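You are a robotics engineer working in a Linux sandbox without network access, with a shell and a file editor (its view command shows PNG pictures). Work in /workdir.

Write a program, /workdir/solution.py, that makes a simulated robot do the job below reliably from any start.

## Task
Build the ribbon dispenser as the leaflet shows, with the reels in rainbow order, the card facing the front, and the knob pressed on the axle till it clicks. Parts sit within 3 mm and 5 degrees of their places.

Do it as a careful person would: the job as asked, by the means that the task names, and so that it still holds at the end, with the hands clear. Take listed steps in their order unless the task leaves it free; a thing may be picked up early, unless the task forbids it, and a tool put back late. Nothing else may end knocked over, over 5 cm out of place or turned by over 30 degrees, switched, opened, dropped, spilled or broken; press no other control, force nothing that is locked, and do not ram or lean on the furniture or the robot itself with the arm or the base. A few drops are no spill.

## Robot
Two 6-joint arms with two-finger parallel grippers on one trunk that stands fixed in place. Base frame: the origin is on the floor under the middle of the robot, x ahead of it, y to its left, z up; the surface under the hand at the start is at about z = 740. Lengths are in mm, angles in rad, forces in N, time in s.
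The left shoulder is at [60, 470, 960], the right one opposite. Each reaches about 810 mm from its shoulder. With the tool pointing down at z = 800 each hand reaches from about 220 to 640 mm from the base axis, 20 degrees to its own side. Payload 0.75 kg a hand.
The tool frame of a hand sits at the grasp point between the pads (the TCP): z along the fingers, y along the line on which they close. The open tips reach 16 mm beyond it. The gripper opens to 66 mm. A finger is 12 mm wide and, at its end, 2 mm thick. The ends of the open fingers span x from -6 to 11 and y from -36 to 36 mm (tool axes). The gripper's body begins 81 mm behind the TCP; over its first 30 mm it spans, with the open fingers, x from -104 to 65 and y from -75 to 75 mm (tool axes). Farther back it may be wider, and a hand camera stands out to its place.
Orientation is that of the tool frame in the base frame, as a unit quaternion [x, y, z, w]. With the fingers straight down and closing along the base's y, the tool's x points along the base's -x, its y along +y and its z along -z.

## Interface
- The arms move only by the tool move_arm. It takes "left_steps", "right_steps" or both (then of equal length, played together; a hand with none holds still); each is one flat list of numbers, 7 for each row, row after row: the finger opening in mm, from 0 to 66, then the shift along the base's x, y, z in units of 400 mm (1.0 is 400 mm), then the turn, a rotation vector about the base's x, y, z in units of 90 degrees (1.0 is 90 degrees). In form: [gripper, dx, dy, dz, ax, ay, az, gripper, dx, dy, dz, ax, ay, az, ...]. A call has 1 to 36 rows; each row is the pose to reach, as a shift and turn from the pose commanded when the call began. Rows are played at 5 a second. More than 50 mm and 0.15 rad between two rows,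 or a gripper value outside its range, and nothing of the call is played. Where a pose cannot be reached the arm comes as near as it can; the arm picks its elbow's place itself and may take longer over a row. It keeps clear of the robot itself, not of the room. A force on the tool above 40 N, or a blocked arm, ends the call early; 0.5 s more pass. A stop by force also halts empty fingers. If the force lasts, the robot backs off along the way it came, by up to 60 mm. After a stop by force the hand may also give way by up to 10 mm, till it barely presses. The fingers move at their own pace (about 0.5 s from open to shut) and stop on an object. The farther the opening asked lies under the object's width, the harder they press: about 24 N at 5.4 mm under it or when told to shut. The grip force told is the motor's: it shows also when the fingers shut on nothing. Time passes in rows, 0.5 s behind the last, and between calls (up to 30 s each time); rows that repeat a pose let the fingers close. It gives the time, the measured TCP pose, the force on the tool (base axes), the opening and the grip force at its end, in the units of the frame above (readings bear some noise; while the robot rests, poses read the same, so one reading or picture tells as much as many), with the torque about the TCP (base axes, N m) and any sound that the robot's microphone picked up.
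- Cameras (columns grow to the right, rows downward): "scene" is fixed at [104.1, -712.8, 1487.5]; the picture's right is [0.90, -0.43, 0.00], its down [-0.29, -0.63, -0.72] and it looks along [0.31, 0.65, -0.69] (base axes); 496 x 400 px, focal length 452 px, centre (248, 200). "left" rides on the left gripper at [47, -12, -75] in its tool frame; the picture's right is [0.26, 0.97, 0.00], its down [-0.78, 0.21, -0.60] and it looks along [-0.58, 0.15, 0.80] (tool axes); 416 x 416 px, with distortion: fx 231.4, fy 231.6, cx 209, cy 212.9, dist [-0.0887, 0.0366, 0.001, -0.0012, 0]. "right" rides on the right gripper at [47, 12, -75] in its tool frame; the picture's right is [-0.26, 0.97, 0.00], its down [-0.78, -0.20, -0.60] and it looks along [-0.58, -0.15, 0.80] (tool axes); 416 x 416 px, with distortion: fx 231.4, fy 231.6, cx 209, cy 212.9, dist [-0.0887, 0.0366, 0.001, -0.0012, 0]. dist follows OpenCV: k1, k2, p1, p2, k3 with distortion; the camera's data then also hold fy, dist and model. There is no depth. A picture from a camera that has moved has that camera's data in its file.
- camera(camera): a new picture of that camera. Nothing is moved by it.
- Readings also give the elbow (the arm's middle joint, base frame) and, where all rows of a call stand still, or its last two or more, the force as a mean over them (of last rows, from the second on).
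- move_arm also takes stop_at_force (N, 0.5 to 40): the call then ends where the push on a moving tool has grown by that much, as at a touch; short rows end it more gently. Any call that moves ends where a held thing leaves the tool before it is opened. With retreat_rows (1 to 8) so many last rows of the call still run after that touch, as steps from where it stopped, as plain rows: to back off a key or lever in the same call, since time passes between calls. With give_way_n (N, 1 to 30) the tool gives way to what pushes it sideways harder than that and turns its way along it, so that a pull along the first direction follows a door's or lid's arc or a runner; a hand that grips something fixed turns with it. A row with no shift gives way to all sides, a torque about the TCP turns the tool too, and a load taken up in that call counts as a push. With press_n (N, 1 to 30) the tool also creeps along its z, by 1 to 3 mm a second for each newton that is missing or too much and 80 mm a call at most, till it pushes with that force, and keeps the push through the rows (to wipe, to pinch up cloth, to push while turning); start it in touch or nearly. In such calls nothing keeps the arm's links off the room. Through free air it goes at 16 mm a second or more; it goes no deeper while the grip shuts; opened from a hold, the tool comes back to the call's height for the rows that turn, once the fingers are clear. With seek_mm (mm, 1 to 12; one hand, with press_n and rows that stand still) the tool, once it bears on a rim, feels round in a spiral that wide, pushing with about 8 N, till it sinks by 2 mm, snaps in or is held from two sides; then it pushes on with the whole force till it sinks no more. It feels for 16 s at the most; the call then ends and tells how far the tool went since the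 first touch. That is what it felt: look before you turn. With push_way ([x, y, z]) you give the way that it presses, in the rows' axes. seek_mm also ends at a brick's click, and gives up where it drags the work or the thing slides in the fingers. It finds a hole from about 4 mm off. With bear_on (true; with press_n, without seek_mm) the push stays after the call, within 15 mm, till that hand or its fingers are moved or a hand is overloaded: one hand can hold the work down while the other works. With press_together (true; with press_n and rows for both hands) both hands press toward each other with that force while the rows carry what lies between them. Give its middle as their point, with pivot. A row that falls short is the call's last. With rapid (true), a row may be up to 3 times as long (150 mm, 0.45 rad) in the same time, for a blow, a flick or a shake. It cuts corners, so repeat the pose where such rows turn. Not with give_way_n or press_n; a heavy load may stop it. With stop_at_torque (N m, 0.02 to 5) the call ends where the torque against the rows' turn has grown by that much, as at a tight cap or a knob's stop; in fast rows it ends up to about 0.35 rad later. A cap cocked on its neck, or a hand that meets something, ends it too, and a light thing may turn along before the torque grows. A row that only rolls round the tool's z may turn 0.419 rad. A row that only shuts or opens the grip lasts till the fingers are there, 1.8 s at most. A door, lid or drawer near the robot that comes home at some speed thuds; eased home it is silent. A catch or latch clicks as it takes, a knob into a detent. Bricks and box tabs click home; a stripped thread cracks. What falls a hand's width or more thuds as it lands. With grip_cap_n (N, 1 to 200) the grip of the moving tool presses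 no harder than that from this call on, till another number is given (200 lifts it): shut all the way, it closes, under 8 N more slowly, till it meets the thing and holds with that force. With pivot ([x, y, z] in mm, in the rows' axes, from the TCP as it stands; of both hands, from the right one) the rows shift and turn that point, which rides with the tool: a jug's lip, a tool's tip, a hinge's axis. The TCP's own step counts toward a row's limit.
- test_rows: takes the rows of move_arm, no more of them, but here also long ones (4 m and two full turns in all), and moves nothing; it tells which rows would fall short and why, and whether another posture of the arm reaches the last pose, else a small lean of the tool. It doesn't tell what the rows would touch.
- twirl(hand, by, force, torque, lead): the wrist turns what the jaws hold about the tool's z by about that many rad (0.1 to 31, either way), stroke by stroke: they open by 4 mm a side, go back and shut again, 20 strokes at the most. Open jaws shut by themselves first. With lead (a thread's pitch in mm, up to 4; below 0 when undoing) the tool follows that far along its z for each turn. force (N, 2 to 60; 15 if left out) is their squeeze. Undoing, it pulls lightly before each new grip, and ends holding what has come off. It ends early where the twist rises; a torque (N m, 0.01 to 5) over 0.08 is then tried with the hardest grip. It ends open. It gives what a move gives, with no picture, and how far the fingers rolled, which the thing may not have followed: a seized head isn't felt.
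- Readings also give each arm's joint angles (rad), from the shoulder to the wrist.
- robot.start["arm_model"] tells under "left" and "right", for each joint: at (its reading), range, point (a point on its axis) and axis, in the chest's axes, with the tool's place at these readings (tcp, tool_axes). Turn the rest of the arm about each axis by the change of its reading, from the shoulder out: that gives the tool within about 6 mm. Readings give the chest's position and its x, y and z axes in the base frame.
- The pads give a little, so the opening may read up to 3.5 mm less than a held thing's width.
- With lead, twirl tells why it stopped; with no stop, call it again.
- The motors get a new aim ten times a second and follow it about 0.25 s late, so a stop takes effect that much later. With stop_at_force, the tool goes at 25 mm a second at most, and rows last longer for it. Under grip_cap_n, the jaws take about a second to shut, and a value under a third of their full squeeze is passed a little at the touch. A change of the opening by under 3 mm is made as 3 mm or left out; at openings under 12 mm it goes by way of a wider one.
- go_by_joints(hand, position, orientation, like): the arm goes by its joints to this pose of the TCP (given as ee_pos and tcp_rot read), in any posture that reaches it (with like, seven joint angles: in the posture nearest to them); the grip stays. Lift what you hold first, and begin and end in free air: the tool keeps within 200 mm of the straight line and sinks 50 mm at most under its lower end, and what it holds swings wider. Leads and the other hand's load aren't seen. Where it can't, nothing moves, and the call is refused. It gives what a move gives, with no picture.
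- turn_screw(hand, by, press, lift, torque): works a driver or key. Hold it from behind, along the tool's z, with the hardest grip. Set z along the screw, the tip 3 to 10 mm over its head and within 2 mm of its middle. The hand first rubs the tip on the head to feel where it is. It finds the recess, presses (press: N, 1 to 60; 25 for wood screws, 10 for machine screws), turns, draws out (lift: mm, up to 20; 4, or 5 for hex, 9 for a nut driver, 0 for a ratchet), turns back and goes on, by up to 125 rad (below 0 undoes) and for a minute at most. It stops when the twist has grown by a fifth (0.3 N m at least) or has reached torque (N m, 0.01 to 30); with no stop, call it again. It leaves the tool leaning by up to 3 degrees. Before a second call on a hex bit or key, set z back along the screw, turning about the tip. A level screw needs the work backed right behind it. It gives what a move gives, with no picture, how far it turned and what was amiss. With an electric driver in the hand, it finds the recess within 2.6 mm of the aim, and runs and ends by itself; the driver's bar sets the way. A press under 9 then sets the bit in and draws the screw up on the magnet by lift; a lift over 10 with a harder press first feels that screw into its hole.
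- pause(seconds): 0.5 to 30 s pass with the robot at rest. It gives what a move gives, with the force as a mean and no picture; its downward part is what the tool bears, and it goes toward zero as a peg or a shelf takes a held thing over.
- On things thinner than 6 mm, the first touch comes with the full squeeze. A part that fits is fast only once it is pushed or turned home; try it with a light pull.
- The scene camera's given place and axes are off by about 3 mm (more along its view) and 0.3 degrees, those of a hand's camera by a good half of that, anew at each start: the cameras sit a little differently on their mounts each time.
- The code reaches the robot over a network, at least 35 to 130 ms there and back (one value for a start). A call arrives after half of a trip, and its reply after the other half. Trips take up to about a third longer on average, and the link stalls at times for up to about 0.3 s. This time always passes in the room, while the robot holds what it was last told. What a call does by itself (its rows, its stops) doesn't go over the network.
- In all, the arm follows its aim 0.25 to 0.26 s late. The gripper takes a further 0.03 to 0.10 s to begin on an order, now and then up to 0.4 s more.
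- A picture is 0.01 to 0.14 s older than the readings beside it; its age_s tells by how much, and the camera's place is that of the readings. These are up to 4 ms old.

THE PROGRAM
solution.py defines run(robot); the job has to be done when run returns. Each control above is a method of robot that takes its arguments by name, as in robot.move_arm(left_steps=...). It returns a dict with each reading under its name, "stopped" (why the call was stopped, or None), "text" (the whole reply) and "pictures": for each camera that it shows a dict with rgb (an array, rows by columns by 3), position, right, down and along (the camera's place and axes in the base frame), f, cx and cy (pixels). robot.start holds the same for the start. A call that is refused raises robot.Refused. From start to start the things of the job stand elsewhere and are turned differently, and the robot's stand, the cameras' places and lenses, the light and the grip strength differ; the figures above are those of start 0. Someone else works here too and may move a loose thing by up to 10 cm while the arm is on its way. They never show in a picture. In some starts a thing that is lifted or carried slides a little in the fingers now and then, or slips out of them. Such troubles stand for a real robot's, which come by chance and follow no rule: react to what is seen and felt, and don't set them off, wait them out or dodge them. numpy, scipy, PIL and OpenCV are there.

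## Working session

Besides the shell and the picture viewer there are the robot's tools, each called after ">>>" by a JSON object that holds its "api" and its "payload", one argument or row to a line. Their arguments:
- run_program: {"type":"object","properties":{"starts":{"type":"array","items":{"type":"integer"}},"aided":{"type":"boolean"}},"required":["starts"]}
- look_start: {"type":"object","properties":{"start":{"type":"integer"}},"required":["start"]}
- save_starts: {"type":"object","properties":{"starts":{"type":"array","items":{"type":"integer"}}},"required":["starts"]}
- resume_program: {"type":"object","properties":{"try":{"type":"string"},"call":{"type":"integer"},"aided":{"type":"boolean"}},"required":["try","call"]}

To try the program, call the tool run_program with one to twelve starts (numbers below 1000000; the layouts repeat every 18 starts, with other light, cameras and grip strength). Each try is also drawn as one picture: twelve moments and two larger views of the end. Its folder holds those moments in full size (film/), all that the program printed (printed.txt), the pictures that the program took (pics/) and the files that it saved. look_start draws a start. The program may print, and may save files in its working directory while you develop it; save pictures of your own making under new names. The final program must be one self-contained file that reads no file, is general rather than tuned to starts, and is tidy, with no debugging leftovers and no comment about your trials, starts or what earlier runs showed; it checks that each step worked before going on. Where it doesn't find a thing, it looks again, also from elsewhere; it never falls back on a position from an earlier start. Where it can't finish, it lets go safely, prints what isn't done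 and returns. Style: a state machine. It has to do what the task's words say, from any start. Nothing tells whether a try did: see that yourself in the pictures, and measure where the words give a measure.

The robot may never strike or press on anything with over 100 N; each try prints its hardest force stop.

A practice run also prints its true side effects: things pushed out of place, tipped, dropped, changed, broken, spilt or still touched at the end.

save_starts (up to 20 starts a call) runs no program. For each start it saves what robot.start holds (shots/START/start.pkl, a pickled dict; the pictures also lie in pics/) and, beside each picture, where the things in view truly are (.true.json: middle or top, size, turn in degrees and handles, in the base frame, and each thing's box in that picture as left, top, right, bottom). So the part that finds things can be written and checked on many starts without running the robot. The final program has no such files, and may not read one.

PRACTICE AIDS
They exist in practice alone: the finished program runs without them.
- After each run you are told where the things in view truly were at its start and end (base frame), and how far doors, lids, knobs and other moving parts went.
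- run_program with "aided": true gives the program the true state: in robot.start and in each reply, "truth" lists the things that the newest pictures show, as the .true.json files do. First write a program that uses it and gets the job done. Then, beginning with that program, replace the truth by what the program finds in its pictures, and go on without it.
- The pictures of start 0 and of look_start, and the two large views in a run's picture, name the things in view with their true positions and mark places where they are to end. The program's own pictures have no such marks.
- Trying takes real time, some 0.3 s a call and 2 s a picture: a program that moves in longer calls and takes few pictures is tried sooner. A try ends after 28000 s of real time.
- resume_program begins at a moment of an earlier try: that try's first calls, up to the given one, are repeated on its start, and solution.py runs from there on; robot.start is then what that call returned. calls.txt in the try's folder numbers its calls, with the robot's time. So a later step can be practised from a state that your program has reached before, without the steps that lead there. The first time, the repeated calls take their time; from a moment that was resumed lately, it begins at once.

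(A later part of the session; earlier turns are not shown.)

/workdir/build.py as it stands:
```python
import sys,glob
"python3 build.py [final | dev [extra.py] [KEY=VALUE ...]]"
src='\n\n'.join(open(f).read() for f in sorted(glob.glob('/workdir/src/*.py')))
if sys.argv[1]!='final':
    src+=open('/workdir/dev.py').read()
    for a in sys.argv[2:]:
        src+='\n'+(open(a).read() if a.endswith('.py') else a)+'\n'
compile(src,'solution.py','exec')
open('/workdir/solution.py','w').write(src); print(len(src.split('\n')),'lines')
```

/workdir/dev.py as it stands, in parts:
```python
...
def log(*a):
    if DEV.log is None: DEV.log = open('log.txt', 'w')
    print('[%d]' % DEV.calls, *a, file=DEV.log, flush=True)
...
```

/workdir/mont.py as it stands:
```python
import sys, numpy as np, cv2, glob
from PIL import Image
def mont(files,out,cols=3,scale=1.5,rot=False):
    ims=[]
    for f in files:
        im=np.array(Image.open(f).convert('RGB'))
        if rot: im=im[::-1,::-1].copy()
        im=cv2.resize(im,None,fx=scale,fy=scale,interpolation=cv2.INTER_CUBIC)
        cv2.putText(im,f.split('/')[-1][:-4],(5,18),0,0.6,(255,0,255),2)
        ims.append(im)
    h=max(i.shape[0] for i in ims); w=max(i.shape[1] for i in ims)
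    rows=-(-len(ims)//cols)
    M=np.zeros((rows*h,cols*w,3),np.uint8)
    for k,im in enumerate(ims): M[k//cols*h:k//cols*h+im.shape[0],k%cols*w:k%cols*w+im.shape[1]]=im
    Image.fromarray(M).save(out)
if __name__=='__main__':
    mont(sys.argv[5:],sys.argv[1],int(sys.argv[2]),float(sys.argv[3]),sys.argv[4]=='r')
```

```bash
cd /workdir; grep -E "=====|FOUND|PICK|MEET|hunt|TROUBLE|REPLY|grip " runs/036_start24/log.txt | cut -c1-170 | head -32; awk '/===== hand_over/{f=1} f&&/===== choose/{exit} f' runs/036_start24/log.txt | sed 's/  */ /g' | cut -c1-130; ls runs/036_start24/ov | head -30 | tr '\n' ' '
```

```text
[117] ===== recover orange reel t=0 real 0
[118]   grip left 6.0 -> 5.9 0.1 hand moved [ 0.4 -0.3  0.2] r[ 0.  -0.1 -0. ]
[140] ===== choose orange reel t=223 real 12
[140] ===== seek orange reel t=223 real 12
[149]   hunt True [432.2 226.4 760. ] 3.5s
[149] FOUND [433.6 202.9 759. ] r[-121.6    8.2 -118.5]
[149] ===== pick_up orange reel t=240 real 23
[149] PICK 76 -103.58252813011913 left 51.5 None 20 [433.6 203.1 758.1] r[-132.1 -107.4   -8.2]
[163]   grip left 0 -> 48.8 26.7 hand moved [ 0.3  0.2 -1.1] r[-0.  -0.3 -0. ]
[168] ===== choose orange reel t=268 real 33
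[168] ===== hand_over orange reel t=268 real 33
[168] MEET [408.   26.7 943.3] r[118.2  53.4  91.9] 10 [407.6  24.6 942.2] r[105.3 101.6 -49.9] [406.9  15.3 954.6] r[-134.2   11.1   -0.7]
[187]   grip right 0 -> 13.3 25.5 hand moved [ 1.3  0.2 -0.6] r[-0.  -0.4 -0. ]
[188]   grip left 66.0 -> 65.9 0.0 hand moved [0.1 0.  0. ] r[-0. -0. -0.]
[197] ===== choose orange reel t=320 real 59
[197] ===== put orange reel t=320 real 59
[224] ===== let_go orange reel t=352 real 77
[225]   grip right 19.3 -> 19.2 0.1 hand moved [ 0.  -0.1 -0.4] r[ 0.  0. -0.]
[228] ===== confirm orange reel t=358 real 79
[230] ===== choose yellow reel t=359 real 80
[230] ===== drag_stand yellow reel t=359 real 80
[247]   grip right 0 -> 59.6 25.4 hand moved [-0.1  0.  -0.7] r[ 0.3 -0.   0.1]
[262]   grip right 66.0 -> 65.9 0.0 hand moved [-0.3 -0.6  0.1] r[-0.2  0.1 -0. ]
[268] ===== choose yellow reel t=412 real 108
[268] ===== take yellow reel t=412 real 108
[284]   grip left 0 -> 13.3 25.8 hand moved [ 0.4  0.7 -0.4] r[ 0.4 -0.2 -0.1]
[289] ===== choose yellow reel t=439 real 118
[289] ===== put yellow reel t=439 real 118
[316] ===== let_go yellow reel t=469 real 135
[317]   grip left 19.3 -> 19.2 0.0 hand moved [-0.2  0.3 -0. ] r[ 0.1  0.1 -0.1]
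[320] ===== confirm yellow reel t=475 real 137
[322] ===== choose green reel t=476 real 138
[168] ===== hand_over orange reel t=268 real 33
[168] MEET [408. 26.7 943.3] r[118.2 53.4 91.9] 10 [407.6 24.6 942.2] r[105.3 101.6 -49.9] [406.9 15.3 954.6] r[-134.2 11.1 -0.7]
[169] travel left [260. 400. 990.] margin 86 err [ 2.1 -0.8 -4.8] r[ 0.5 0.8 -0.5]
[171] travel left [407.6 24.6 942.2] margin 88 err [-1.9 5.1 -8.8] r[ 1.1 1.1 -0.1]
[172] travel right [401.3 -30.3 993.9] margin 78 err [-1.4 -4.5 -8.5] r[-0.9 0.9 0.1]
[173] glide right by [ 3.5 17.8 -4.4] err [-0.8 0.3 0.2] r[-0.1 -0.2 0.3] lead [1.9 4.2 8. ] F [-8.3 -7.6 -1.2] w 65.9
[175] fit REEL score 0.90 n 33 moved [ 0. 0.1 -0.8] r[-0. 0.6 1.7] sd [0.4 1.3 0.3] r[4.9 0.5 1.2] 0.02s
[176] glide right by [ 0.9 10.9 -13.8] err [2.1 2.4 6. ] r[ 0.5 -0.7 -0.3] lead [-0.1 2. 2.3] F [1.2 1.7 4.2] w 65.9
[178] fit REEL score 0.93 n 51 moved [-0.1 0.3 0.2] r[-0. -0.3 -0.6] sd [0.3 0.9 0.3] r[1.5 0.4 0.8] 0.02s
[179] glide right by [-1.6 -1.2 -6.4] err [0.7 1. 0.6] r[ 0.4 -0.4 -0.1] lead [-0.2 1.5 3. ] F [ 0.1 -1.7 1.8] w 38.1
[180] glide right by [-0.1 4.7 -6. ] err [-2.1 -2.5 -5.5] r[-0.5 0.5 0.2] lead [2.1 4.4 8.5] F [-7.3 -8.6 -0.3] w 38.1
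[181] glide right by [2.7 7.5 0.7] err [-1.1 -1.3 -2.9] r[-0.4 0.5 0.2] lead [2. 4.7 8.9] F [-8.1 -8.7 -0.3] w 38.1
[182] glide right by [ 1.4 5. -0.5] err [-0.3 -0.4 -1.3] r[-0.2 0.3 -0.1] lead [1.9 4.5 8.9] F [-7.3 -8.4 0.5] w 38.1
[183] glide right by [ 0.6 3.2 -1.5] err [-0.2 -0.2 -1.2] r[-0.1 0.2 -0.1] lead [1.9 4.5 9.4] F [-7.7 -8.2 -0.2] w 38.1
[184] glide right by [ 0.4 2.3 -0.8] err [0. 0.6 0.2] r[0. 0.1 0. ] lead [1.7 3.8 8.6] F [-7.4 -8.6 1.1] w 38.1
[185] glide right by [ 0.2 1.6 -2.3] err [-0.3 0.4 0.1] r[-0.1 0.1 0.1] lead [2. 3.8 8.6] F [-5.8 -8.1 0.9] w 38.1
[186] glide right by [ 0.1 -0.7 -0. ] err [0. 1.1 0.2] r[0.1 0.1 0. ] lead [1.8 2.9 8.5] F [-5.8 -5.5 1.1] w 38.1
[187] grip right 0 -> 13.3 25.5 hand moved [ 1.3 0.2 -0.6] r[-0. -0.4 -0. ]
[188] grip left 66.0 -> 65.9 0.0 hand moved [0.1 0. 0. ] r[-0. -0. -0.]
[189] glide left by [1.4 6.9 7.1] err [-1.3 -5.5 -3.8] r[-0.1 -0. -0.3] lead [ 2.7 0.9 27.7] F [ 5.7 -5.3 -3.4] w 65.9
[190] glide left by [ 3.5 15.8 14.5] err [ 1.5 -2.7 0.8] r[-0.3 -0.3 -0.1] lead [ 0.2 1.7 24.9] F [12.4 -9.1 -0.2] w 65.9
[191] glide left by [ 5. 33.6 31.3] err [-0.1 1.4 -1.5] r[ 0.3 -0. -0.1] lead [-0.9 0.8 25.4] F [ 3.9 -3.6 -3.8] w 65.9
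[193] fit REEL score 0.79 n 67 moved [ 0.1 -1.2 -0.1] r[ 0.2 -0.2 -0.1] sd [0.2 0.6 0.2] r[2.7 0.3 0.3] 0.10s
[194] travel left [260. 400. 990.] margin 86 err [ 2.4 -1.2 -3.1] r[ 0.2 0.9 -0.2]
[196] travel right [ 260. -400. 990.] margin 86 err [ 1.1 0.4 -3.9] r[-0.3 1. 0.4]
0128_1_STAND.jpg 0133_2_LEFT_MAT.jpg 0138_3_RIGHT_MAT.jpg 0143_4_STAND.jpg 0143_5_LEFT_MAT.jpg 0143_6_RIGHT_MAT.jpg 0146_7_STAND.jpg 0146_8_LEFT_MAT.jpg 0146_9_RIGHT_MAT.jpg 0149_10_STAND.jpg 0149_11_LEFT_MAT.jpg 0149_12_RIGHT_MAT.jpg 0149_13_hunt.jpg 0149_14_hunt.jpg 0149_15_hunt.jpg 0152_16_REEL.jpg 0155_17_REEL.jpg 0168_18_REEL.jpg 0175_19_REEL.jpg 0178_20_REEL.jpg 0193_21_REEL.jpg 0201_22_STAND.jpg 0201_23_REEL.jpg 0203_24_STAND.jpg 0203_25_STAND.jpg 0203_26_REEL.jpg 0203_27_REEL.jpg 0210_28_STAND.jpg 0210_29_STAND.jpg 0210_30_REEL.jpg 
```

```bash
cd /workdir; python3 mont.py tmp/m.png 3 0.6 6 runs/036_start24/ov/0149_1[345]* runs/036_start24/ov/0168_18* runs/036_start24/ov/0178_20* runs/036_start24/ov/0193_21*
```

```text
(no output)
```

View /workdir/tmp/m.png

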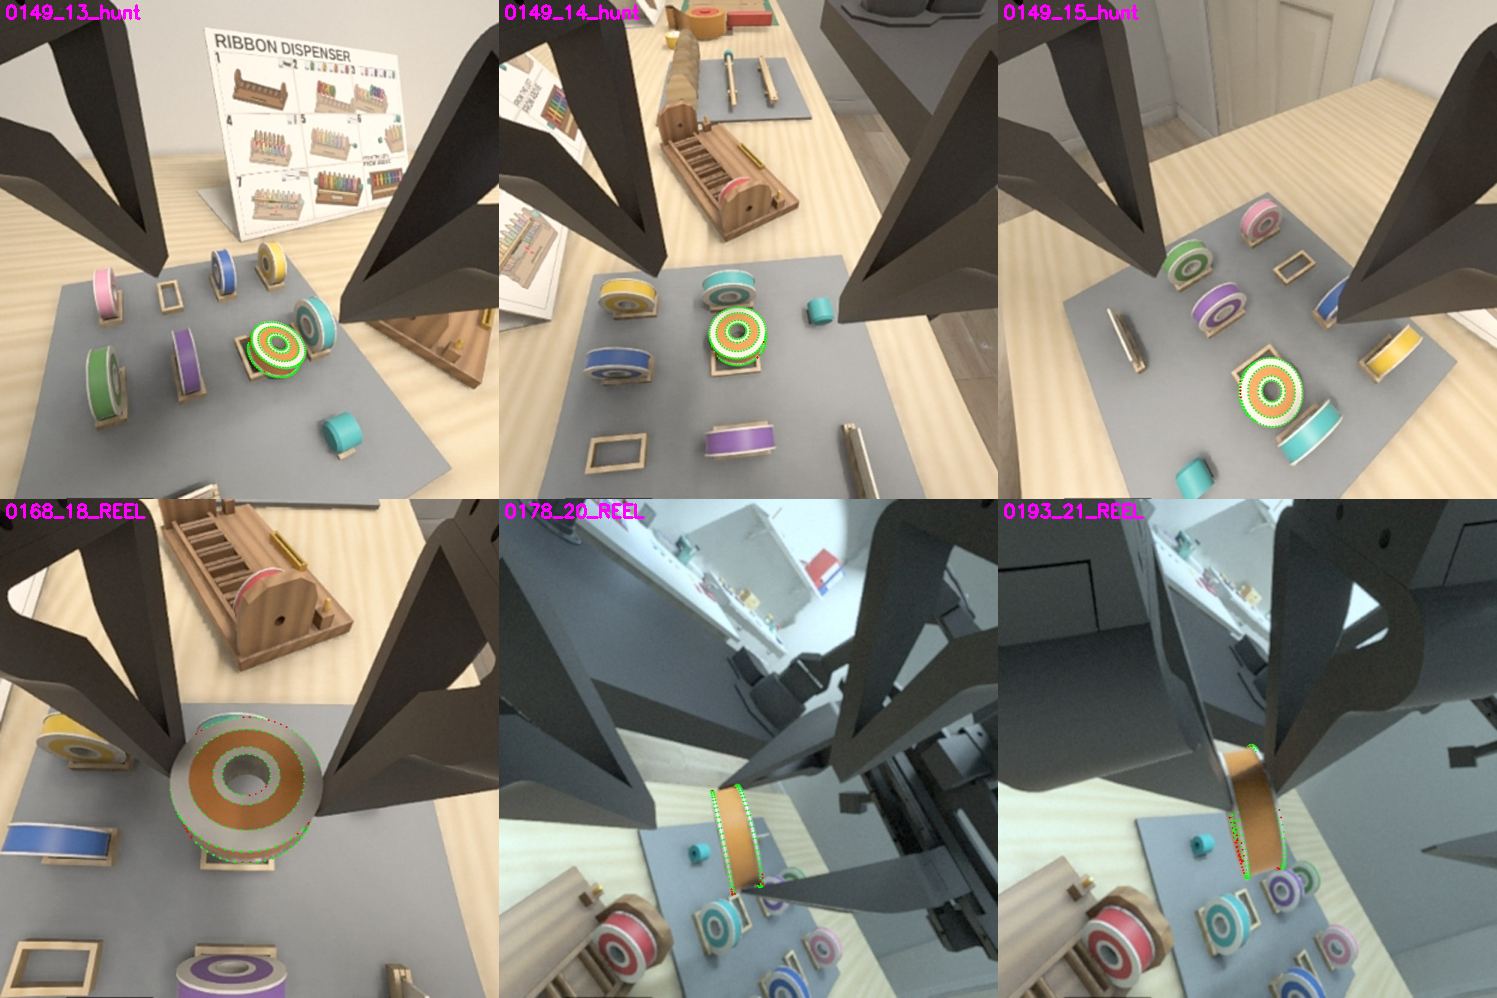

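```bash
cd /workdir; python3 build.py dev; cat > st.sh <<'E'
#!/bin/bash
# troubles and ends of a batch
for d in /workdir/runs/$1_start*; do echo "${d##*/}: $(grep -E 'TROUBLE|Traceback|FOUND' $d/log.txt | cut -c1-70 | tr '\n' ';' | cut -c1-420) | $(tail -2 $d/printed.txt | tr '\n' ' ' | cut -c1-90)"; done
E
chmod +x st.sh; df -h /workdir | tail -1
```

```text
2088 lines
/dev/vda        252G  4.8G   77G   6% /
```

>>> {"api": "run_program", "payload": {
  "starts": [31,32,33,34,35,36,37,38,39,40,41,42]
}}

```text
start 31: the program ran to its end; ended at 1861 s after 1647 calls; force stops 0; side effects: none; picture: runs/037_start31/film.png
truly, at the start (base frame, mm): ribbon stand middle [385.0, -105.0, 776.0], turned 38.0 degrees; ribbon reel middle [470.0, 207.0, 772.0], turned 179.0 degrees; ribbon reel middle [374.0, 148.0, 772.0], turned 179.0 degrees; ribbon reel middle [469.0, 87.0, 772.0], turned 179.0 degrees; ribbon reel middle [376.0, 268.0, 772.0], turned 179.0 degrees; ribbon reel middle [374.0, 88.0, 772.0], turned 179.0 degrees; ribbon reel middle [469.0, 147.0, 772.0], turned 179.0 degrees; ribbon reel middle [375.0, 208.0, 772.0], turned 179.0 degrees; ribbon reel middle [471.0, 267.0, 772.0], turned 179.0 degrees; plywood divider middle [464.0, -343.0, 782.0], turned 0.0 degrees; plywood divider middle [464.0, -381.0, 782.0], turned 0.0 degrees; plywood divider middle [464.0, -419.0, 782.0], turned 0.0 degrees; plywood divider middle [463.0, -457.0, 782.0], turned 0.0 degrees; plywood divider middle [463.0, -495.0, 782.0], turned 0.0 degrees; plywood divider middle [463.0, -533.0, 782.0], turned 0.0 degrees; plywood divider middle [463.0, -571.0, 782.0], turned 0.0 degrees
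truly, at the end (base frame, mm): ribbon stand middle [329.0, -36.0, 776.0], turned -95.0 degrees; ribbon reel middle [357.0, 50.0, 781.0], turned 175.0 degrees; ribbon reel middle [354.0, 24.0, 781.0], turned 175.0 degrees; ribbon reel middle [354.0, -1.0, 781.0], turned 175.0 degrees; ribbon reel middle [352.0, -26.0, 781.0], turned 175.0 degrees; ribbon reel middle [349.0, -50.0, 781.0], turned 176.0 degrees; ribbon reel middle [347.0, -75.0, 781.0], turned 175.0 degrees; ribbon reel middle [344.0, -100.0, 781.0], turned 175.0 degrees; ribbon reel middle [343.0, -125.0, 781.0], turned 175.0 degrees; plywood divider middle [356.0, 37.0, 790.0], turned -5.0 degrees; plywood divider middle [354.0, 12.0, 790.0], turned -5.0 degrees; plywood divider middle [352.0, -13.0, 790.0], turned -5.0 degrees; plywood divider middle [350.0, -38.0, 790.0], turned -5.0 degrees; plywood divider middle [348.0, -63.0, 790.0], turned -5.0 degrees; plywood divider middle [346.0, -88.0, 790.0], turned -5.0 degrees; plywood divider middle [344.0, -113.0, 790.0], turned -5.0 degrees
Trouble: the axle does not go through.
Trouble: the axle does not go through.
Trouble: the axle does not go through.
The dispenser is built.
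calls 1647 sim 1860 s, real 1369 s

start 32: the program ran to its end; ended at 1610 s after 1341 calls; force stops 0; side effects: none; picture: runs/037_start32/film.png
truly, at the start (base frame, mm): ribbon stand middle [425.0, -132.0, 776.0], turned 55.0 degrees; ribbon reel middle [521.0, 189.0, 772.0], turned 179.0 degrees; ribbon reel middle [425.0, 130.0, 772.0], turned 179.0 degrees; ribbon reel middle [519.0, 69.0, 772.0], turned 179.0 degrees; ribbon reel middle [427.0, 250.0, 772.0], turned 179.0 degrees; ribbon reel middle [424.0, 70.0, 772.0], turned 179.0 degrees; ribbon reel middle [520.0, 129.0, 772.0], turned 179.0 degrees; ribbon reel middle [426.0, 190.0, 772.0], turned 179.0 degrees; ribbon reel middle [522.0, 249.0, 772.0], turned 179.0 degrees; plywood divider middle [527.0, -334.0, 782.0], turned -1.0 degrees; plywood divider middle [527.0, -372.0, 782.0], turned -1.0 degrees; plywood divider middle [526.0, -410.0, 782.0], turned -1.0 degrees; plywood divider middle [525.0, -448.0, 782.0], turned -1.0 degrees; plywood divider middle [524.0, -486.0, 782.0], turned -1.0 degrees; plywood divider middle [524.0, -524.0, 782.0], turned -1.0 degrees; plywood divider middle [523.0, -562.0, 782.0], turned -1.0 degrees
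truly, at the end (base frame, mm): ribbon stand middle [401.0, -113.0, 776.0], turned -63.0 degrees; ribbon reel middle [379.0, -25.0, 781.0], turned -153.0 degrees; ribbon reel middle [392.0, -47.0, 781.0], turned -153.0 degrees; ribbon reel middle [403.0, -69.0, 781.0], turned -153.0 degrees; ribbon reel middle [414.0, -93.0, 781.0], turned -153.0 degrees; ribbon reel middle [425.0, -114.0, 781.0], turned -153.0 degrees; plywood divider middle [386.0, -36.0, 790.0], turned 27.0 degrees; plywood divider middle [397.0, -58.0, 790.0], turned 27.0 degrees; plywood divider middle [408.0, -81.0, 790.0], turned 27.0 degrees; plywood divider middle [419.0, -101.0, 791.0], turned 27.0 degrees; plywood divider middle [431.0, -125.0, 790.0], turned 28.0 degrees; plywood divider middle [442.0, -148.0, 790.0], turned 27.0 degrees; plywood divider middle [454.0, -170.0, 790.0], turned 27.0 degrees; guide bar middle [378.0, -124.0, 773.0], turned -63.0 degrees; name card middle [359.0, -134.0, 769.0], turned -63.0 degrees; axle knob middle [367.0, 1.0, 780.0], turned 27.0 degrees
The dispenser is built.
calls 1341 sim 1610 s, real 903 s

start 33: the program ran to its end; ended at 1765 s after 1407 calls; force stops 0; side effects: none; picture: runs/037_start33/film.png
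truly, at the start (base frame, mm): ribbon stand middle [512.0, -54.0, 776.0], turned -11.0 degrees; ribbon reel middle [629.0, 269.0, 772.0], turned -179.0 degrees; ribbon reel middle [535.0, 207.0, 772.0], turned -179.0 degrees; ribbon reel middle [632.0, 149.0, 772.0], turned -179.0 degrees; ribbon reel middle [532.0, 327.0, 772.0], turned -179.0 degrees; ribbon reel middle [537.0, 147.0, 772.0], turned -179.0 degrees; ribbon reel middle [630.0, 209.0, 772.0], turned -179.0 degrees; ribbon reel middle [534.0, 267.0, 772.0], turned -179.0 degrees; ribbon reel middle [627.0, 329.0, 772.0], turned -179.0 degrees; plywood divider middle [640.0, -202.0, 782.0], turned -7.0 degrees; plywood divider middle [636.0, -240.0, 782.0], turned -7.0 degrees; plywood divider middle [632.0, -277.0, 782.0], turned -7.0 degrees; plywood divider middle [627.0, -315.0, 782.0], turned -7.0 degrees; plywood divider middle [623.0, -353.0, 782.0], turned -7.0 degrees; plywood divider middle [619.0, -391.0, 782.0], turned -7.0 degrees; plywood divider middle [614.0, -428.0, 782.0], turned -7.0 degrees
truly, at the end (base frame, mm): ribbon stand middle [518.0, -17.0, 776.0], turned -82.0 degrees; ribbon reel middle [527.0, 72.0, 781.0], turned -172.0 degrees; ribbon reel middle [531.0, 47.0, 781.0], turned -173.0 degrees; ribbon reel middle [532.0, 22.0, 781.0], turned -173.0 degrees; ribbon reel middle [536.0, -3.0, 780.0], turned -172.0 degrees; ribbon reel middle [541.0, -27.0, 780.0], turned -172.0 degrees; ribbon reel middle [544.0, -52.0, 781.0], turned -172.0 degrees; ribbon reel middle [546.0, -76.0, 781.0], turned -172.0 degrees; ribbon reel middle [551.0, -102.0, 780.0], turned -172.0 degrees; plywood divider middle [529.0, 60.0, 790.0], turned 7.0 degrees; plywood divider middle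 [532.0, 35.0, 790.0], turned 8.0 degrees; plywood divider middle [535.0, 10.0, 790.0], turned 7.0 degrees; plywood divider middle [539.0, -15.0, 790.0], turned 7.0 degrees; plywood divider middle [542.0, -39.0, 790.0], turned 8.0 degrees; plywood divider middle [545.0, -64.0, 790.0], turned 8.0 degrees; plywood divider middle [549.0, -89.0, 790.0], turned 8.0 degrees
Trouble: the left arm was stopped.
The dispenser is built.
calls 1407 sim 1765 s, real 939 s

start 34: the program ran to its end; ended at 909 s after 698 calls; force stops 0; side effects: none; picture: runs/037_start34/film.png
truly, at the start (base frame, mm): ribbon stand middle [444.0, 34.0, 776.0], turned -56.0 degrees; ribbon reel middle [526.0, 345.0, 772.0], turned 180.0 degrees; ribbon reel middle [431.0, 285.0, 772.0], turned 180.0 degrees; ribbon reel middle [526.0, 225.0, 772.0], turned 180.0 degrees; ribbon reel middle [431.0, 405.0, 772.0], turned 180.0 degrees; ribbon reel middle [431.0, 225.0, 772.0], turned 180.0 degrees; ribbon reel middle [526.0, 285.0, 772.0], turned 180.0 degrees; ribbon reel middle [431.0, 345.0, 772.0], turned 180.0 degrees; ribbon reel middle [526.0, 405.0, 772.0], turned 180.0 degrees; plywood divider middle [541.0, -151.0, 782.0], turned -4.0 degrees; plywood divider middle [538.0, -189.0, 782.0], turned -4.0 degrees; plywood divider middle [535.0, -227.0, 782.0], turned -4.0 degrees; plywood divider middle [533.0, -265.0, 782.0], turned -4.0 degrees; plywood divider middle [530.0, -303.0, 782.0], turned -4.0 degrees; plywood divider middle [527.0, -341.0, 782.0], turned -4.0 degrees; plywood divider middle [525.0, -379.0, 782.0], turned -4.0 degrees
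truly, at the end (base frame, mm): ribbon stand middle [410.0, -23.0, 776.0], turned 0.0 degrees; ribbon reel middle [322.0, -2.0, 781.0], turned -90.0 degrees; ribbon reel middle [347.0, -3.0, 781.0], turned -90.0 degrees; ribbon reel middle [372.0, -2.0, 781.0], turned -90.0 degrees; ribbon reel middle [397.0, -2.0, 781.0], turned 90.0 degrees; ribbon reel middle [422.0, -2.0, 781.0], turned -89.0 degrees; ribbon reel middle [447.0, -2.0, 781.0], turned -89.0 degrees; ribbon reel middle [472.0, -1.0, 781.0], turned -89.0 degrees; ribbon reel middle [495.0, -2.0, 790.0], turned -104.0 degrees; plywood divider middle [541.0, -151.0, 782.0], turned -4.0 degrees; plywood divider middle [538.0, -189.0, 782.0], turned -4.0 degrees; plywood divider middle [535.0, -227.0, 782.0], turned -4.0 degrees; plywood divider middle [533.0, -265.0, 782.0], turned -4.0 degrees; plywood divider middle [530.0, -303.0, 782.0], turned -4.0 degrees; plywood divider middle [527.0, -341.0, 782.0], turned -4.0 degrees; plywood divider middle [525.0, -379.0, 782.0], turned -4.0 degrees
Trouble: the pink reel does not sit right.
Trouble: the fingers do not get round the pink reel.
Trouble: the fingers do not get round the pink reel.
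Trouble: the fingers do not get round the pink reel.
Trouble: the fingers do not get round the pink reel.
Trouble: the fingers do not get round the pink reel.
Not done: pink reel, divider 1, divider 2, divider 3, divider 4, divider 5, divider 6, divider 7, axle, knob, guide bar, card.
calls 698 sim 909 s, real 421 s

start 35: the program ran to its end; ended at 1704 s after 1402 calls; force stops 0; side effects: none; picture: runs/037_start35/film.png
truly, at the start (base frame, mm): ribbon stand middle [493.0, -130.0, 776.0], turned 162.0 degrees; ribbon reel middle [584.0, 206.0, 772.0], turned -178.0 degrees; ribbon reel middle [491.0, 143.0, 772.0], turned -178.0 degrees; ribbon reel middle [588.0, 86.0, 772.0], turned -178.0 degrees; ribbon reel middle [487.0, 263.0, 772.0], turned -178.0 degrees; ribbon reel middle [493.0, 83.0, 772.0], turned -178.0 degrees; ribbon reel middle [586.0, 146.0, 772.0], turned -178.0 degrees; ribbon reel middle [489.0, 203.0, 772.0], turned -178.0 degrees; ribbon reel middle [582.0, 266.0, 772.0], turned -178.0 degrees; plywood divider middle [576.0, -265.0, 782.0], turned 2.0 degrees; plywood divider middle [577.0, -303.0, 782.0], turned 2.0 degrees; plywood divider middle [579.0, -341.0, 782.0], turned 2.0 degrees; plywood divider middle [580.0, -379.0, 782.0], turned 2.0 degrees; plywood divider middle [582.0, -417.0, 782.0], turned 2.0 degrees; plywood divider middle [583.0, -454.0, 782.0], turned 2.0 degrees; plywood divider middle [585.0, -492.0, 782.0], turned 2.0 degrees
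truly, at the end (base frame, mm): ribbon stand middle [464.0, -75.0, 776.0], turned -100.0 degrees; ribbon reel middle [499.0, 8.0, 781.0], turned -10.0 degrees; ribbon reel middle [496.0, -17.0, 781.0], turned -10.0 degrees; ribbon reel middle [491.0, -42.0, 781.0], turned -10.0 degrees; ribbon reel middle [487.0, -66.0, 781.0], turned -11.0 degrees; ribbon reel middle [484.0, -91.0, 780.0], turned -10.0 degrees; ribbon reel middle [478.0, -116.0, 780.0], turned -11.0 degrees; ribbon reel middle [473.0, -141.0, 780.0], turned -10.0 degrees; ribbon reel middle [469.0, -165.0, 780.0], turned -10.0 degrees; plywood divider middle [498.0, -4.0, 790.0], turned 170.0 degrees; plywood divider middle [493.0, -29.0, 790.0], turned 170.0 degrees; plywood divider middle [489.0, -54.0, 790.0], turned 170.0 degrees; plywood divider middle [485.0, -81.0, 791.0], turned 170.0 degrees; plywood divider middle [480.0, -105.0, 791.0], turned 170.0 degrees; plywood divider middle [476.0, -128.0, 790.0], turned 170.0 degrees; plywood divider middle [471.0, -152.0, 790.0], turned -10.0 degrees
The dispenser is built.
calls 1402 sim 1704 s, real 934 s

start 36: the program ran to its end; ended at 1670 s after 1378 calls; force stops 0; side effects: none; picture: runs/037_start36/film.png
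truly, at the start (base frame, mm): ribbon stand middle [409.0, -47.0, 776.0], turned 149.0 degrees; ribbon reel middle [515.0, 331.0, 772.0], turned 179.0 degrees; ribbon reel middle [419.0, 272.0, 772.0], turned 179.0 degrees; ribbon reel middle [514.0, 211.0, 772.0], turned 179.0 degrees; ribbon reel middle [420.0, 392.0, 772.0], turned 179.0 degrees; ribbon reel middle [419.0, 212.0, 772.0], turned 179.0 degrees; ribbon reel middle [514.0, 271.0, 772.0], turned 179.0 degrees; ribbon reel middle [420.0, 332.0, 772.0], turned 179.0 degrees; ribbon reel middle [515.0, 391.0, 772.0], turned 179.0 degrees; plywood divider middle [525.0, -212.0, 782.0], turned 2.0 degrees; plywood divider middle [526.0, -250.0, 782.0], turned 2.0 degrees; plywood divider middle [528.0, -288.0, 782.0], turned 2.0 degrees; plywood divider middle [529.0, -326.0, 782.0], turned 2.0 degrees; plywood divider middle [530.0, -364.0, 782.0], turned 2.0 degrees; plywood divider middle [532.0, -402.0, 782.0], turned 2.0 degrees; plywood divider middle [533.0, -440.0, 782.0], turned 2.0 degrees
truly, at the end (base frame, mm): ribbon stand middle [457.0, 27.0, 776.0], turned -108.0 degrees; ribbon reel middle [503.0, 104.0, 781.0], turned -17.0 degrees; ribbon reel middle [497.0, 80.0, 781.0], turned -18.0 degrees; ribbon reel middle [488.0, 57.0, 781.0], turned -18.0 degrees; ribbon reel middle [482.0, 33.0, 781.0], turned 163.0 degrees; ribbon reel middle [475.0, 9.0, 781.0], turned 162.0 degrees; ribbon reel middle [466.0, -15.0, 781.0], turned 162.0 degrees; ribbon reel middle [460.0, -39.0, 780.0], turned 163.0 degrees; ribbon reel middle [452.0, -62.0, 780.0], turned 162.0 degrees; plywood divider middle [500.0, 92.0, 790.0], turned 162.0 degrees; plywood divider middle [493.0, 68.0, 790.0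], turned 162.0 degrees; plywood divider middle [485.0, 44.0, 790.0], turned 162.0 degrees; plywood divider middle [477.0, 21.0, 790.0], turned 163.0 degrees; plywood divider middle [470.0, -3.0, 790.0], turned 162.0 degrees; plywood divider middle [463.0, -27.0, 790.0], turned 162.0 degrees; plywood divider middle [455.0, -51.0, 790.0], turned 162.0 degrees
Trouble: the knob did not click.
Trouble: the knob is not where it was.
Trouble: the knob is not where it was.
Trouble: the knob did not click.
Trouble: the knob is not where it was.
Trouble: no hand gets at the knob.
Not done: knob, guide bar, card.
calls 1378 sim 1670 s, real 941 s

start 37: the program ran to its end; ended at 1494 s after 1297 calls; force stops 0; side effects: none; picture: runs/037_start37/film.png
truly, at the start (base frame, mm): ribbon stand middle [499.0, -89.0, 776.0], turned -166.0 degrees; ribbon reel middle [586.0, 207.0, 772.0], turned 180.0 degrees; ribbon reel middle [490.0, 148.0, 772.0], turned 180.0 degrees; ribbon reel middle [585.0, 87.0, 772.0], turned 180.0 degrees; ribbon reel middle [491.0, 268.0, 772.0], turned 180.0 degrees; ribbon reel middle [490.0, 88.0, 772.0], turned 180.0 degrees; ribbon reel middle [585.0, 147.0, 772.0], turned 180.0 degrees; ribbon reel middle [491.0, 208.0, 772.0], turned 180.0 degrees; ribbon reel middle [586.0, 267.0, 772.0], turned 180.0 degrees; plywood divider middle [563.0, -259.0, 782.0], turned 0.0 degrees; plywood divider middle [563.0, -297.0, 782.0], turned 0.0 degrees; plywood divider middle [563.0, -335.0, 782.0], turned 0.0 degrees; plywood divider middle [562.0, -373.0, 782.0], turned 0.0 degrees; plywood divider middle [562.0, -411.0, 782.0], turned 0.0 degrees; plywood divider middle [562.0, -449.0, 782.0], turned 0.0 degrees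; plywood divider middle [562.0, -487.0, 782.0], turned 0.0 degrees
truly, at the end (base frame, mm): ribbon stand middle [420.0, -95.0, 776.0], turned -104.0 degrees; ribbon reel middle [456.0, -39.0, 781.0], turned -14.0 degrees; ribbon reel middle [451.0, -64.0, 781.0], turned -15.0 degrees; ribbon reel middle [444.0, -88.0, 781.0], turned -14.0 degrees; ribbon reel middle [438.0, -112.0, 781.0], turned -14.0 degrees; ribbon reel middle [431.0, -136.0, 781.0], turned -14.0 degrees; ribbon reel middle [419.0, -184.0, 781.0], turned -14.0 degrees; plywood divider middle [459.0, -27.0, 790.0], turned 166.0 degrees; plywood divider middle [453.0, -51.0, 790.0], turned 166.0 degrees; plywood divider middle [447.0, -75.0, 790.0], turned 165.0 degrees; plywood divider middle [440.0, -102.0, 791.0], turned 166.0 degrees; plywood divider middle [434.0, -126.0, 791.0], turned 166.0 degrees; plywood divider middle [428.0, -150.0, 791.0], turned 166.0 degrees; plywood divider middle [422.0, -173.0, 790.0], turned -14.0 degrees; axle rod middle [441.0, -103.0, 780.0], turned 166.0 degrees; guide bar middle [397.0, -88.0, 773.0], turned -104.0 degrees
The dispenser is built.
calls 1297 sim 1494 s, real 802 s

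start 38: the program ran to its end; ended at 1653 s after 1362 calls; force stops 0; side effects: none; picture: runs/037_start38/film.png
truly, at the start (base frame, mm): ribbon stand middle [435.0, -125.0, 776.0], turned -22.0 degrees; ribbon reel middle [526.0, 210.0, 772.0], turned -180.0 degrees; ribbon reel middle [431.0, 150.0, 772.0], turned -180.0 degrees; ribbon reel middle [526.0, 90.0, 772.0], turned -180.0 degrees; ribbon reel middle [431.0, 270.0, 772.0], turned -180.0 degrees; ribbon reel middle [431.0, 90.0, 772.0], turned -180.0 degrees; ribbon reel middle [526.0, 150.0, 772.0], turned -180.0 degrees; ribbon reel middle [431.0, 210.0, 772.0], turned -180.0 degrees; ribbon reel middle [526.0, 270.0, 772.0], turned -180.0 degrees; plywood divider middle [520.0, -280.0, 782.0], turned 3.0 degrees; plywood divider middle [522.0, -318.0, 782.0], turned 3.0 degrees; plywood divider middle [524.0, -356.0, 782.0], turned 3.0 degrees; plywood divider middle [526.0, -394.0, 782.0], turned 3.0 degrees; plywood divider middle [528.0, -432.0, 782.0], turned 3.0 degrees; plywood divider middle [530.0, -470.0, 782.0], turned 3.0 degrees; plywood divider middle [532.0, -508.0, 782.0], turned 3.0 degrees
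truly, at the end (base frame, mm): ribbon stand middle [414.0, -73.0, 776.0], turned -64.0 degrees; ribbon reel middle [395.0, 14.0, 781.0], turned -154.0 degrees; ribbon reel middle [406.0, -9.0, 781.0], turned -155.0 degrees; ribbon reel middle [418.0, -31.0, 781.0], turned -155.0 degrees; ribbon reel middle [427.0, -54.0, 781.0], turned -155.0 degrees; ribbon reel middle [438.0, -76.0, 781.0], turned -155.0 degrees; ribbon reel middle [450.0, -98.0, 781.0], turned -154.0 degrees; ribbon reel middle [461.0, -120.0, 781.0], turned -154.0 degrees; ribbon reel middle [471.0, -144.0, 781.0], turned -154.0 degrees; plywood divider middle [400.0, 3.0, 790.0], turned 25.0 degrees; plywood divider middle [411.0, -20.0, 790.0], turned 25.0 degrees; plywood divider middle [422.0, -42.0, 790.0], turned 26.0 degrees; plywood divider middle [433.0, -64.0, 790.0], turned 25.0 degrees; plywood divider middle [444.0, -87.0, 790.0], turned 26.0 degrees; plywood divider middle [455.0, -109.0, 790.0], turned 25.0 degrees; plywood divider middle [465.0, -132.0, 790.0], turned -155.0 degrees
Trouble: the axle is astray.
The dispenser is built.
calls 1362 sim 1653 s, real 935 s

start 39: the program ran to its end; ended at 1585 s after 1337 calls; force stops 0; side effects: none; picture: runs/037_start39/film.png
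truly, at the start (base frame, mm): ribbon stand middle [503.0, -91.0, 776.0], turned -154.0 degrees; ribbon reel middle [572.0, 221.0, 772.0], turned -178.0 degrees; ribbon reel middle [479.0, 157.0, 772.0], turned -178.0 degrees; ribbon reel middle [577.0, 101.0, 772.0], turned -178.0 degrees; ribbon reel middle [475.0, 277.0, 772.0], turned -178.0 degrees; ribbon reel middle [482.0, 97.0, 772.0], turned -178.0 degrees; ribbon reel middle [574.0, 161.0, 772.0], turned -178.0 degrees; ribbon reel middle [477.0, 217.0, 772.0], turned -178.0 degrees; ribbon reel middle [570.0, 281.0, 772.0], turned -178.0 degrees; plywood divider middle [578.0, -244.0, 782.0], turned -2.0 degrees; plywood divider middle [577.0, -282.0, 782.0], turned -2.0 degrees; plywood divider middle [575.0, -320.0, 782.0], turned -2.0 degrees; plywood divider middle [574.0, -358.0, 782.0], turned -2.0 degrees; plywood divider middle [572.0, -396.0, 782.0], turned -2.0 degrees; plywood divider middle [571.0, -434.0, 782.0], turned -2.0 degrees; plywood divider middle [569.0, -472.0, 782.0], turned -2.0 degrees
truly, at the end (base frame, mm): ribbon stand middle [429.0, -81.0, 776.0], turned -103.0 degrees; ribbon reel middle [462.0, -24.0, 780.0], turned -13.0 degrees; ribbon reel middle [457.0, -49.0, 781.0], turned -13.0 degrees; ribbon reel middle [452.0, -73.0, 781.0], turned -13.0 degrees; ribbon reel middle [447.0, -99.0, 780.0], turned -13.0 degrees; ribbon reel middle [440.0, -123.0, 781.0], turned -13.0 degrees; plywood divider middle [460.0, -37.0, 790.0], turned 166.0 degrees; plywood divider middle [455.0, -61.0, 790.0], turned 167.0 degrees; plywood divider middle [449.0, -86.0, 790.0], turned 167.0 degrees; plywood divider middle [443.0, -110.0, 790.0], turned 167.0 degrees; guide bar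 middle [404.0, -75.0, 773.0], turned -103.0 degrees; name card middle [383.0, -70.0, 769.0], turned -103.0 degrees; divider board middle [469.0, -358.0, 753.0], turned -93.0 degrees; reel board middle [485.0, 199.0, 748.0], turned -88.0 degrees
The dispenser is built.
calls 1337 sim 1585 s, real 840 s

start 40: the program ran to its end; ended at 1589 s after 1339 calls; force stops 0; side effects: none; picture: runs/037_start40/film.png
truly, at the start (base frame, mm): ribbon stand middle [540.0, -135.0, 776.0], turned -82.0 degrees; ribbon reel middle [572.0, 173.0, 772.0], turned -180.0 degrees; ribbon reel middle [477.0, 113.0, 772.0], turned -180.0 degrees; ribbon reel middle [573.0, 53.0, 772.0], turned -180.0 degrees; ribbon reel middle [476.0, 233.0, 772.0], turned -180.0 degrees; ribbon reel middle [478.0, 53.0, 772.0], turned -180.0 degrees; ribbon reel middle [572.0, 113.0, 772.0], turned -180.0 degrees; ribbon reel middle [477.0, 173.0, 772.0], turned -180.0 degrees; ribbon reel middle [571.0, 233.0, 772.0], turned -180.0 degrees; plywood divider middle [578.0, -310.0, 782.0], turned 3.0 degrees; plywood divider middle [581.0, -348.0, 782.0], turned 3.0 degrees; plywood divider middle [583.0, -386.0, 782.0], turned 3.0 degrees; plywood divider middle [585.0, -424.0, 782.0], turned 3.0 degrees; plywood divider middle [587.0, -462.0, 782.0], turned 3.0 degrees; plywood divider middle [589.0, -500.0, 782.0], turned 3.0 degrees; plywood divider middle [591.0, -538.0, 782.0], turned 3.0 degrees
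truly, at the end (base frame, mm): ribbon stand middle [420.0, -121.0, 776.0], turned -77.0 degrees; ribbon reel middle [428.0, -56.0, 780.0], turned -167.0 degrees; ribbon reel middle [434.0, -80.0, 780.0], turned 13.0 degrees; ribbon reel middle [437.0, -105.0, 780.0], turned -167.0 degrees; ribbon reel middle [444.0, -128.0, 780.0], turned -167.0 degrees; plywood divider middle [430.0, -68.0, 790.0], turned 13.0 degrees; plywood divider middle [435.0, -92.0, 790.0], turned 13.0 degrees; plywood divider middle [441.0, -116.0, 790.0], turned 13.0 degrees; plywood divider middle [447.0, -141.0, 790.0], turned 13.0 degrees; plywood divider middle [452.0, -165.0, 790.0], turned -167.0 degrees; plywood divider middle [458.0, -190.0, 790.0], turned -166.0 degrees; axle rod middle [442.0, -120.0, 780.0], turned -167.0 degrees; guide bar middle [397.0, -127.0, 773.0], turned -77.0 degrees; name card middle [374.0, -132.0, 769.0], turned -77.0 degrees; divider board middle [481.0, -430.0, 753.0], turned -87.0 degrees; reel board middle [486.0, 150.0, 748.0], turned -90.0 degrees
The dispenser is built.
calls 1339 sim 1589 s, real 877 s

start 41: the program ran to its end; ended at 1687 s after 1328 calls; force stops 0; side effects: none; picture: runs/037_start41/film.png
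truly, at the start (base frame, mm): ribbon stand middle [513.0, 80.0, 776.0], turned 3.0 degrees; ribbon reel middle [583.0, 410.0, 772.0], turned 178.0 degrees; ribbon reel middle [486.0, 354.0, 772.0], turned 178.0 degrees; ribbon reel middle [579.0, 290.0, 772.0], turned 178.0 degrees; ribbon reel middle [491.0, 474.0, 772.0], turned 178.0 degrees; ribbon reel middle [484.0, 294.0, 772.0], turned 178.0 degrees; ribbon reel middle [581.0, 350.0, 772.0], turned 178.0 degrees; ribbon reel middle [488.0, 414.0, 772.0], turned 178.0 degrees; ribbon reel middle [586.0, 470.0, 772.0], turned 178.0 degrees; plywood divider middle [565.0, -130.0, 782.0], turned 2.0 degrees; plywood divider middle [566.0, -168.0, 782.0], turned 2.0 degrees; plywood divider middle [568.0, -206.0, 782.0], turned 2.0 degrees; plywood divider middle [569.0, -244.0, 782.0], turned 2.0 degrees; plywood divider middle [570.0, -281.0, 782.0], turned 2.0 degrees; plywood divider middle [571.0, -319.0, 782.0], turned 2.0 degrees; plywood divider middle [573.0, -357.0, 782.0], turned 2.0 degrees
truly, at the end (base frame, mm): ribbon stand middle [448.0, 35.0, 776.0], turned -73.0 degrees; ribbon reel middle [443.0, 125.0, 780.0], turned -163.0 degrees; ribbon reel middle [450.0, 101.0, 781.0], turned 17.0 degrees; ribbon reel middle [456.0, 76.0, 780.0], turned 17.0 degrees; ribbon reel middle [464.0, 52.0, 780.0], turned 17.0 degrees; ribbon reel middle [473.0, 30.0, 781.0], turned -162.0 degrees; ribbon reel middle [478.0, 5.0, 780.0], turned -163.0 degrees; ribbon reel middle [486.0, -19.0, 780.0], turned -163.0 degrees; ribbon reel middle [493.0, -43.0, 780.0], turned -162.0 degrees; plywood divider middle [446.0, 113.0, 790.0], turned 17.0 degrees; plywood divider middle [453.0, 89.0, 790.0],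 turned 17.0 degrees; plywood divider middle [461.0, 65.0, 790.0], turned 17.0 degrees; plywood divider middle [468.0, 42.0, 790.0], turned 17.0 degrees; plywood divider middle [476.0, 17.0, 790.0], turned 18.0 degrees; plywood divider middle [483.0, -6.0, 790.0], turned 18.0 degrees; plywood divider middle [491.0, -30.0, 790.0], turned 17.0 degrees
Trouble: the axle does not come to its hole.
The dispenser is built.
calls 1328 sim 1687 s, real 899 s

start 42: the program ran to its end; ended at 1557 s after 1307 calls; force stops 0; side effects: none; picture: runs/037_start42/film.png
truly, at the start (base frame, mm): ribbon stand middle [444.0, -39.0, 776.0], turned -62.0 degrees; ribbon reel middle [529.0, 282.0, 772.0], turned -178.0 degrees; ribbon reel middle [436.0, 219.0, 772.0], turned -178.0 degrees; ribbon reel middle [533.0, 162.0, 772.0], turned -178.0 degrees; ribbon reel middle [432.0, 339.0, 772.0], turned -178.0 degrees; ribbon reel middle [438.0, 159.0, 772.0], turned -178.0 degrees; ribbon reel middle [531.0, 222.0, 772.0], turned -178.0 degrees; ribbon reel middle [434.0, 279.0, 772.0], turned -178.0 degrees; ribbon reel middle [527.0, 342.0, 772.0], turned -178.0 degrees; plywood divider middle [512.0, -206.0, 782.0], turned 1.0 degrees; plywood divider middle [513.0, -244.0, 782.0], turned 1.0 degrees; plywood divider middle [514.0, -282.0, 782.0], turned 1.0 degrees; plywood divider middle [515.0, -320.0, 782.0], turned 1.0 degrees; plywood divider middle [516.0, -358.0, 782.0], turned 1.0 degrees; plywood divider middle [517.0, -396.0, 782.0], turned 1.0 degrees; plywood divider middle [518.0, -434.0, 782.0], turned 1.0 degrees
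truly, at the end (base frame, mm): ribbon stand middle [453.0, -25.0, 776.0], turned -110.0 degrees; ribbon reel middle [501.0, 51.0, 781.0], turned -20.0 degrees; ribbon reel middle [493.0, 27.0, 781.0], turned -20.0 degrees; ribbon reel middle [486.0, 3.0, 781.0], turned -19.0 degrees; ribbon reel middle [476.0, -19.0, 781.0], turned -20.0 degrees; ribbon reel middle [468.0, -43.0, 780.0], turned -19.0 degrees; ribbon reel middle [460.0, -67.0, 781.0], turned -19.0 degrees; ribbon reel middle [453.0, -90.0, 781.0], turned -19.0 degrees; ribbon reel middle [443.0, -114.0, 781.0], turned -19.0 degrees; plywood divider middle [498.0, 39.0, 790.0], turned 160.0 degrees; plywood divider middle [490.0, 15.0, 790.0], turned 160.0 degrees; plywood divider middle [481.0, -8.0, 790.0], turned 160.0 degrees; plywood divider middle [473.0, -32.0, 790.0], turned 160.0 degrees; plywood divider middle [464.0, -58.0, 791.0], turned -20.0 degrees; plywood divider middle [456.0, -79.0, 790.0], turned -20.0 degrees; plywood divider middle [448.0, -102.0, 790.0], turned -20.0 degrees
The dispenser is built.
calls 1307 sim 1556 s, real 844 s
```

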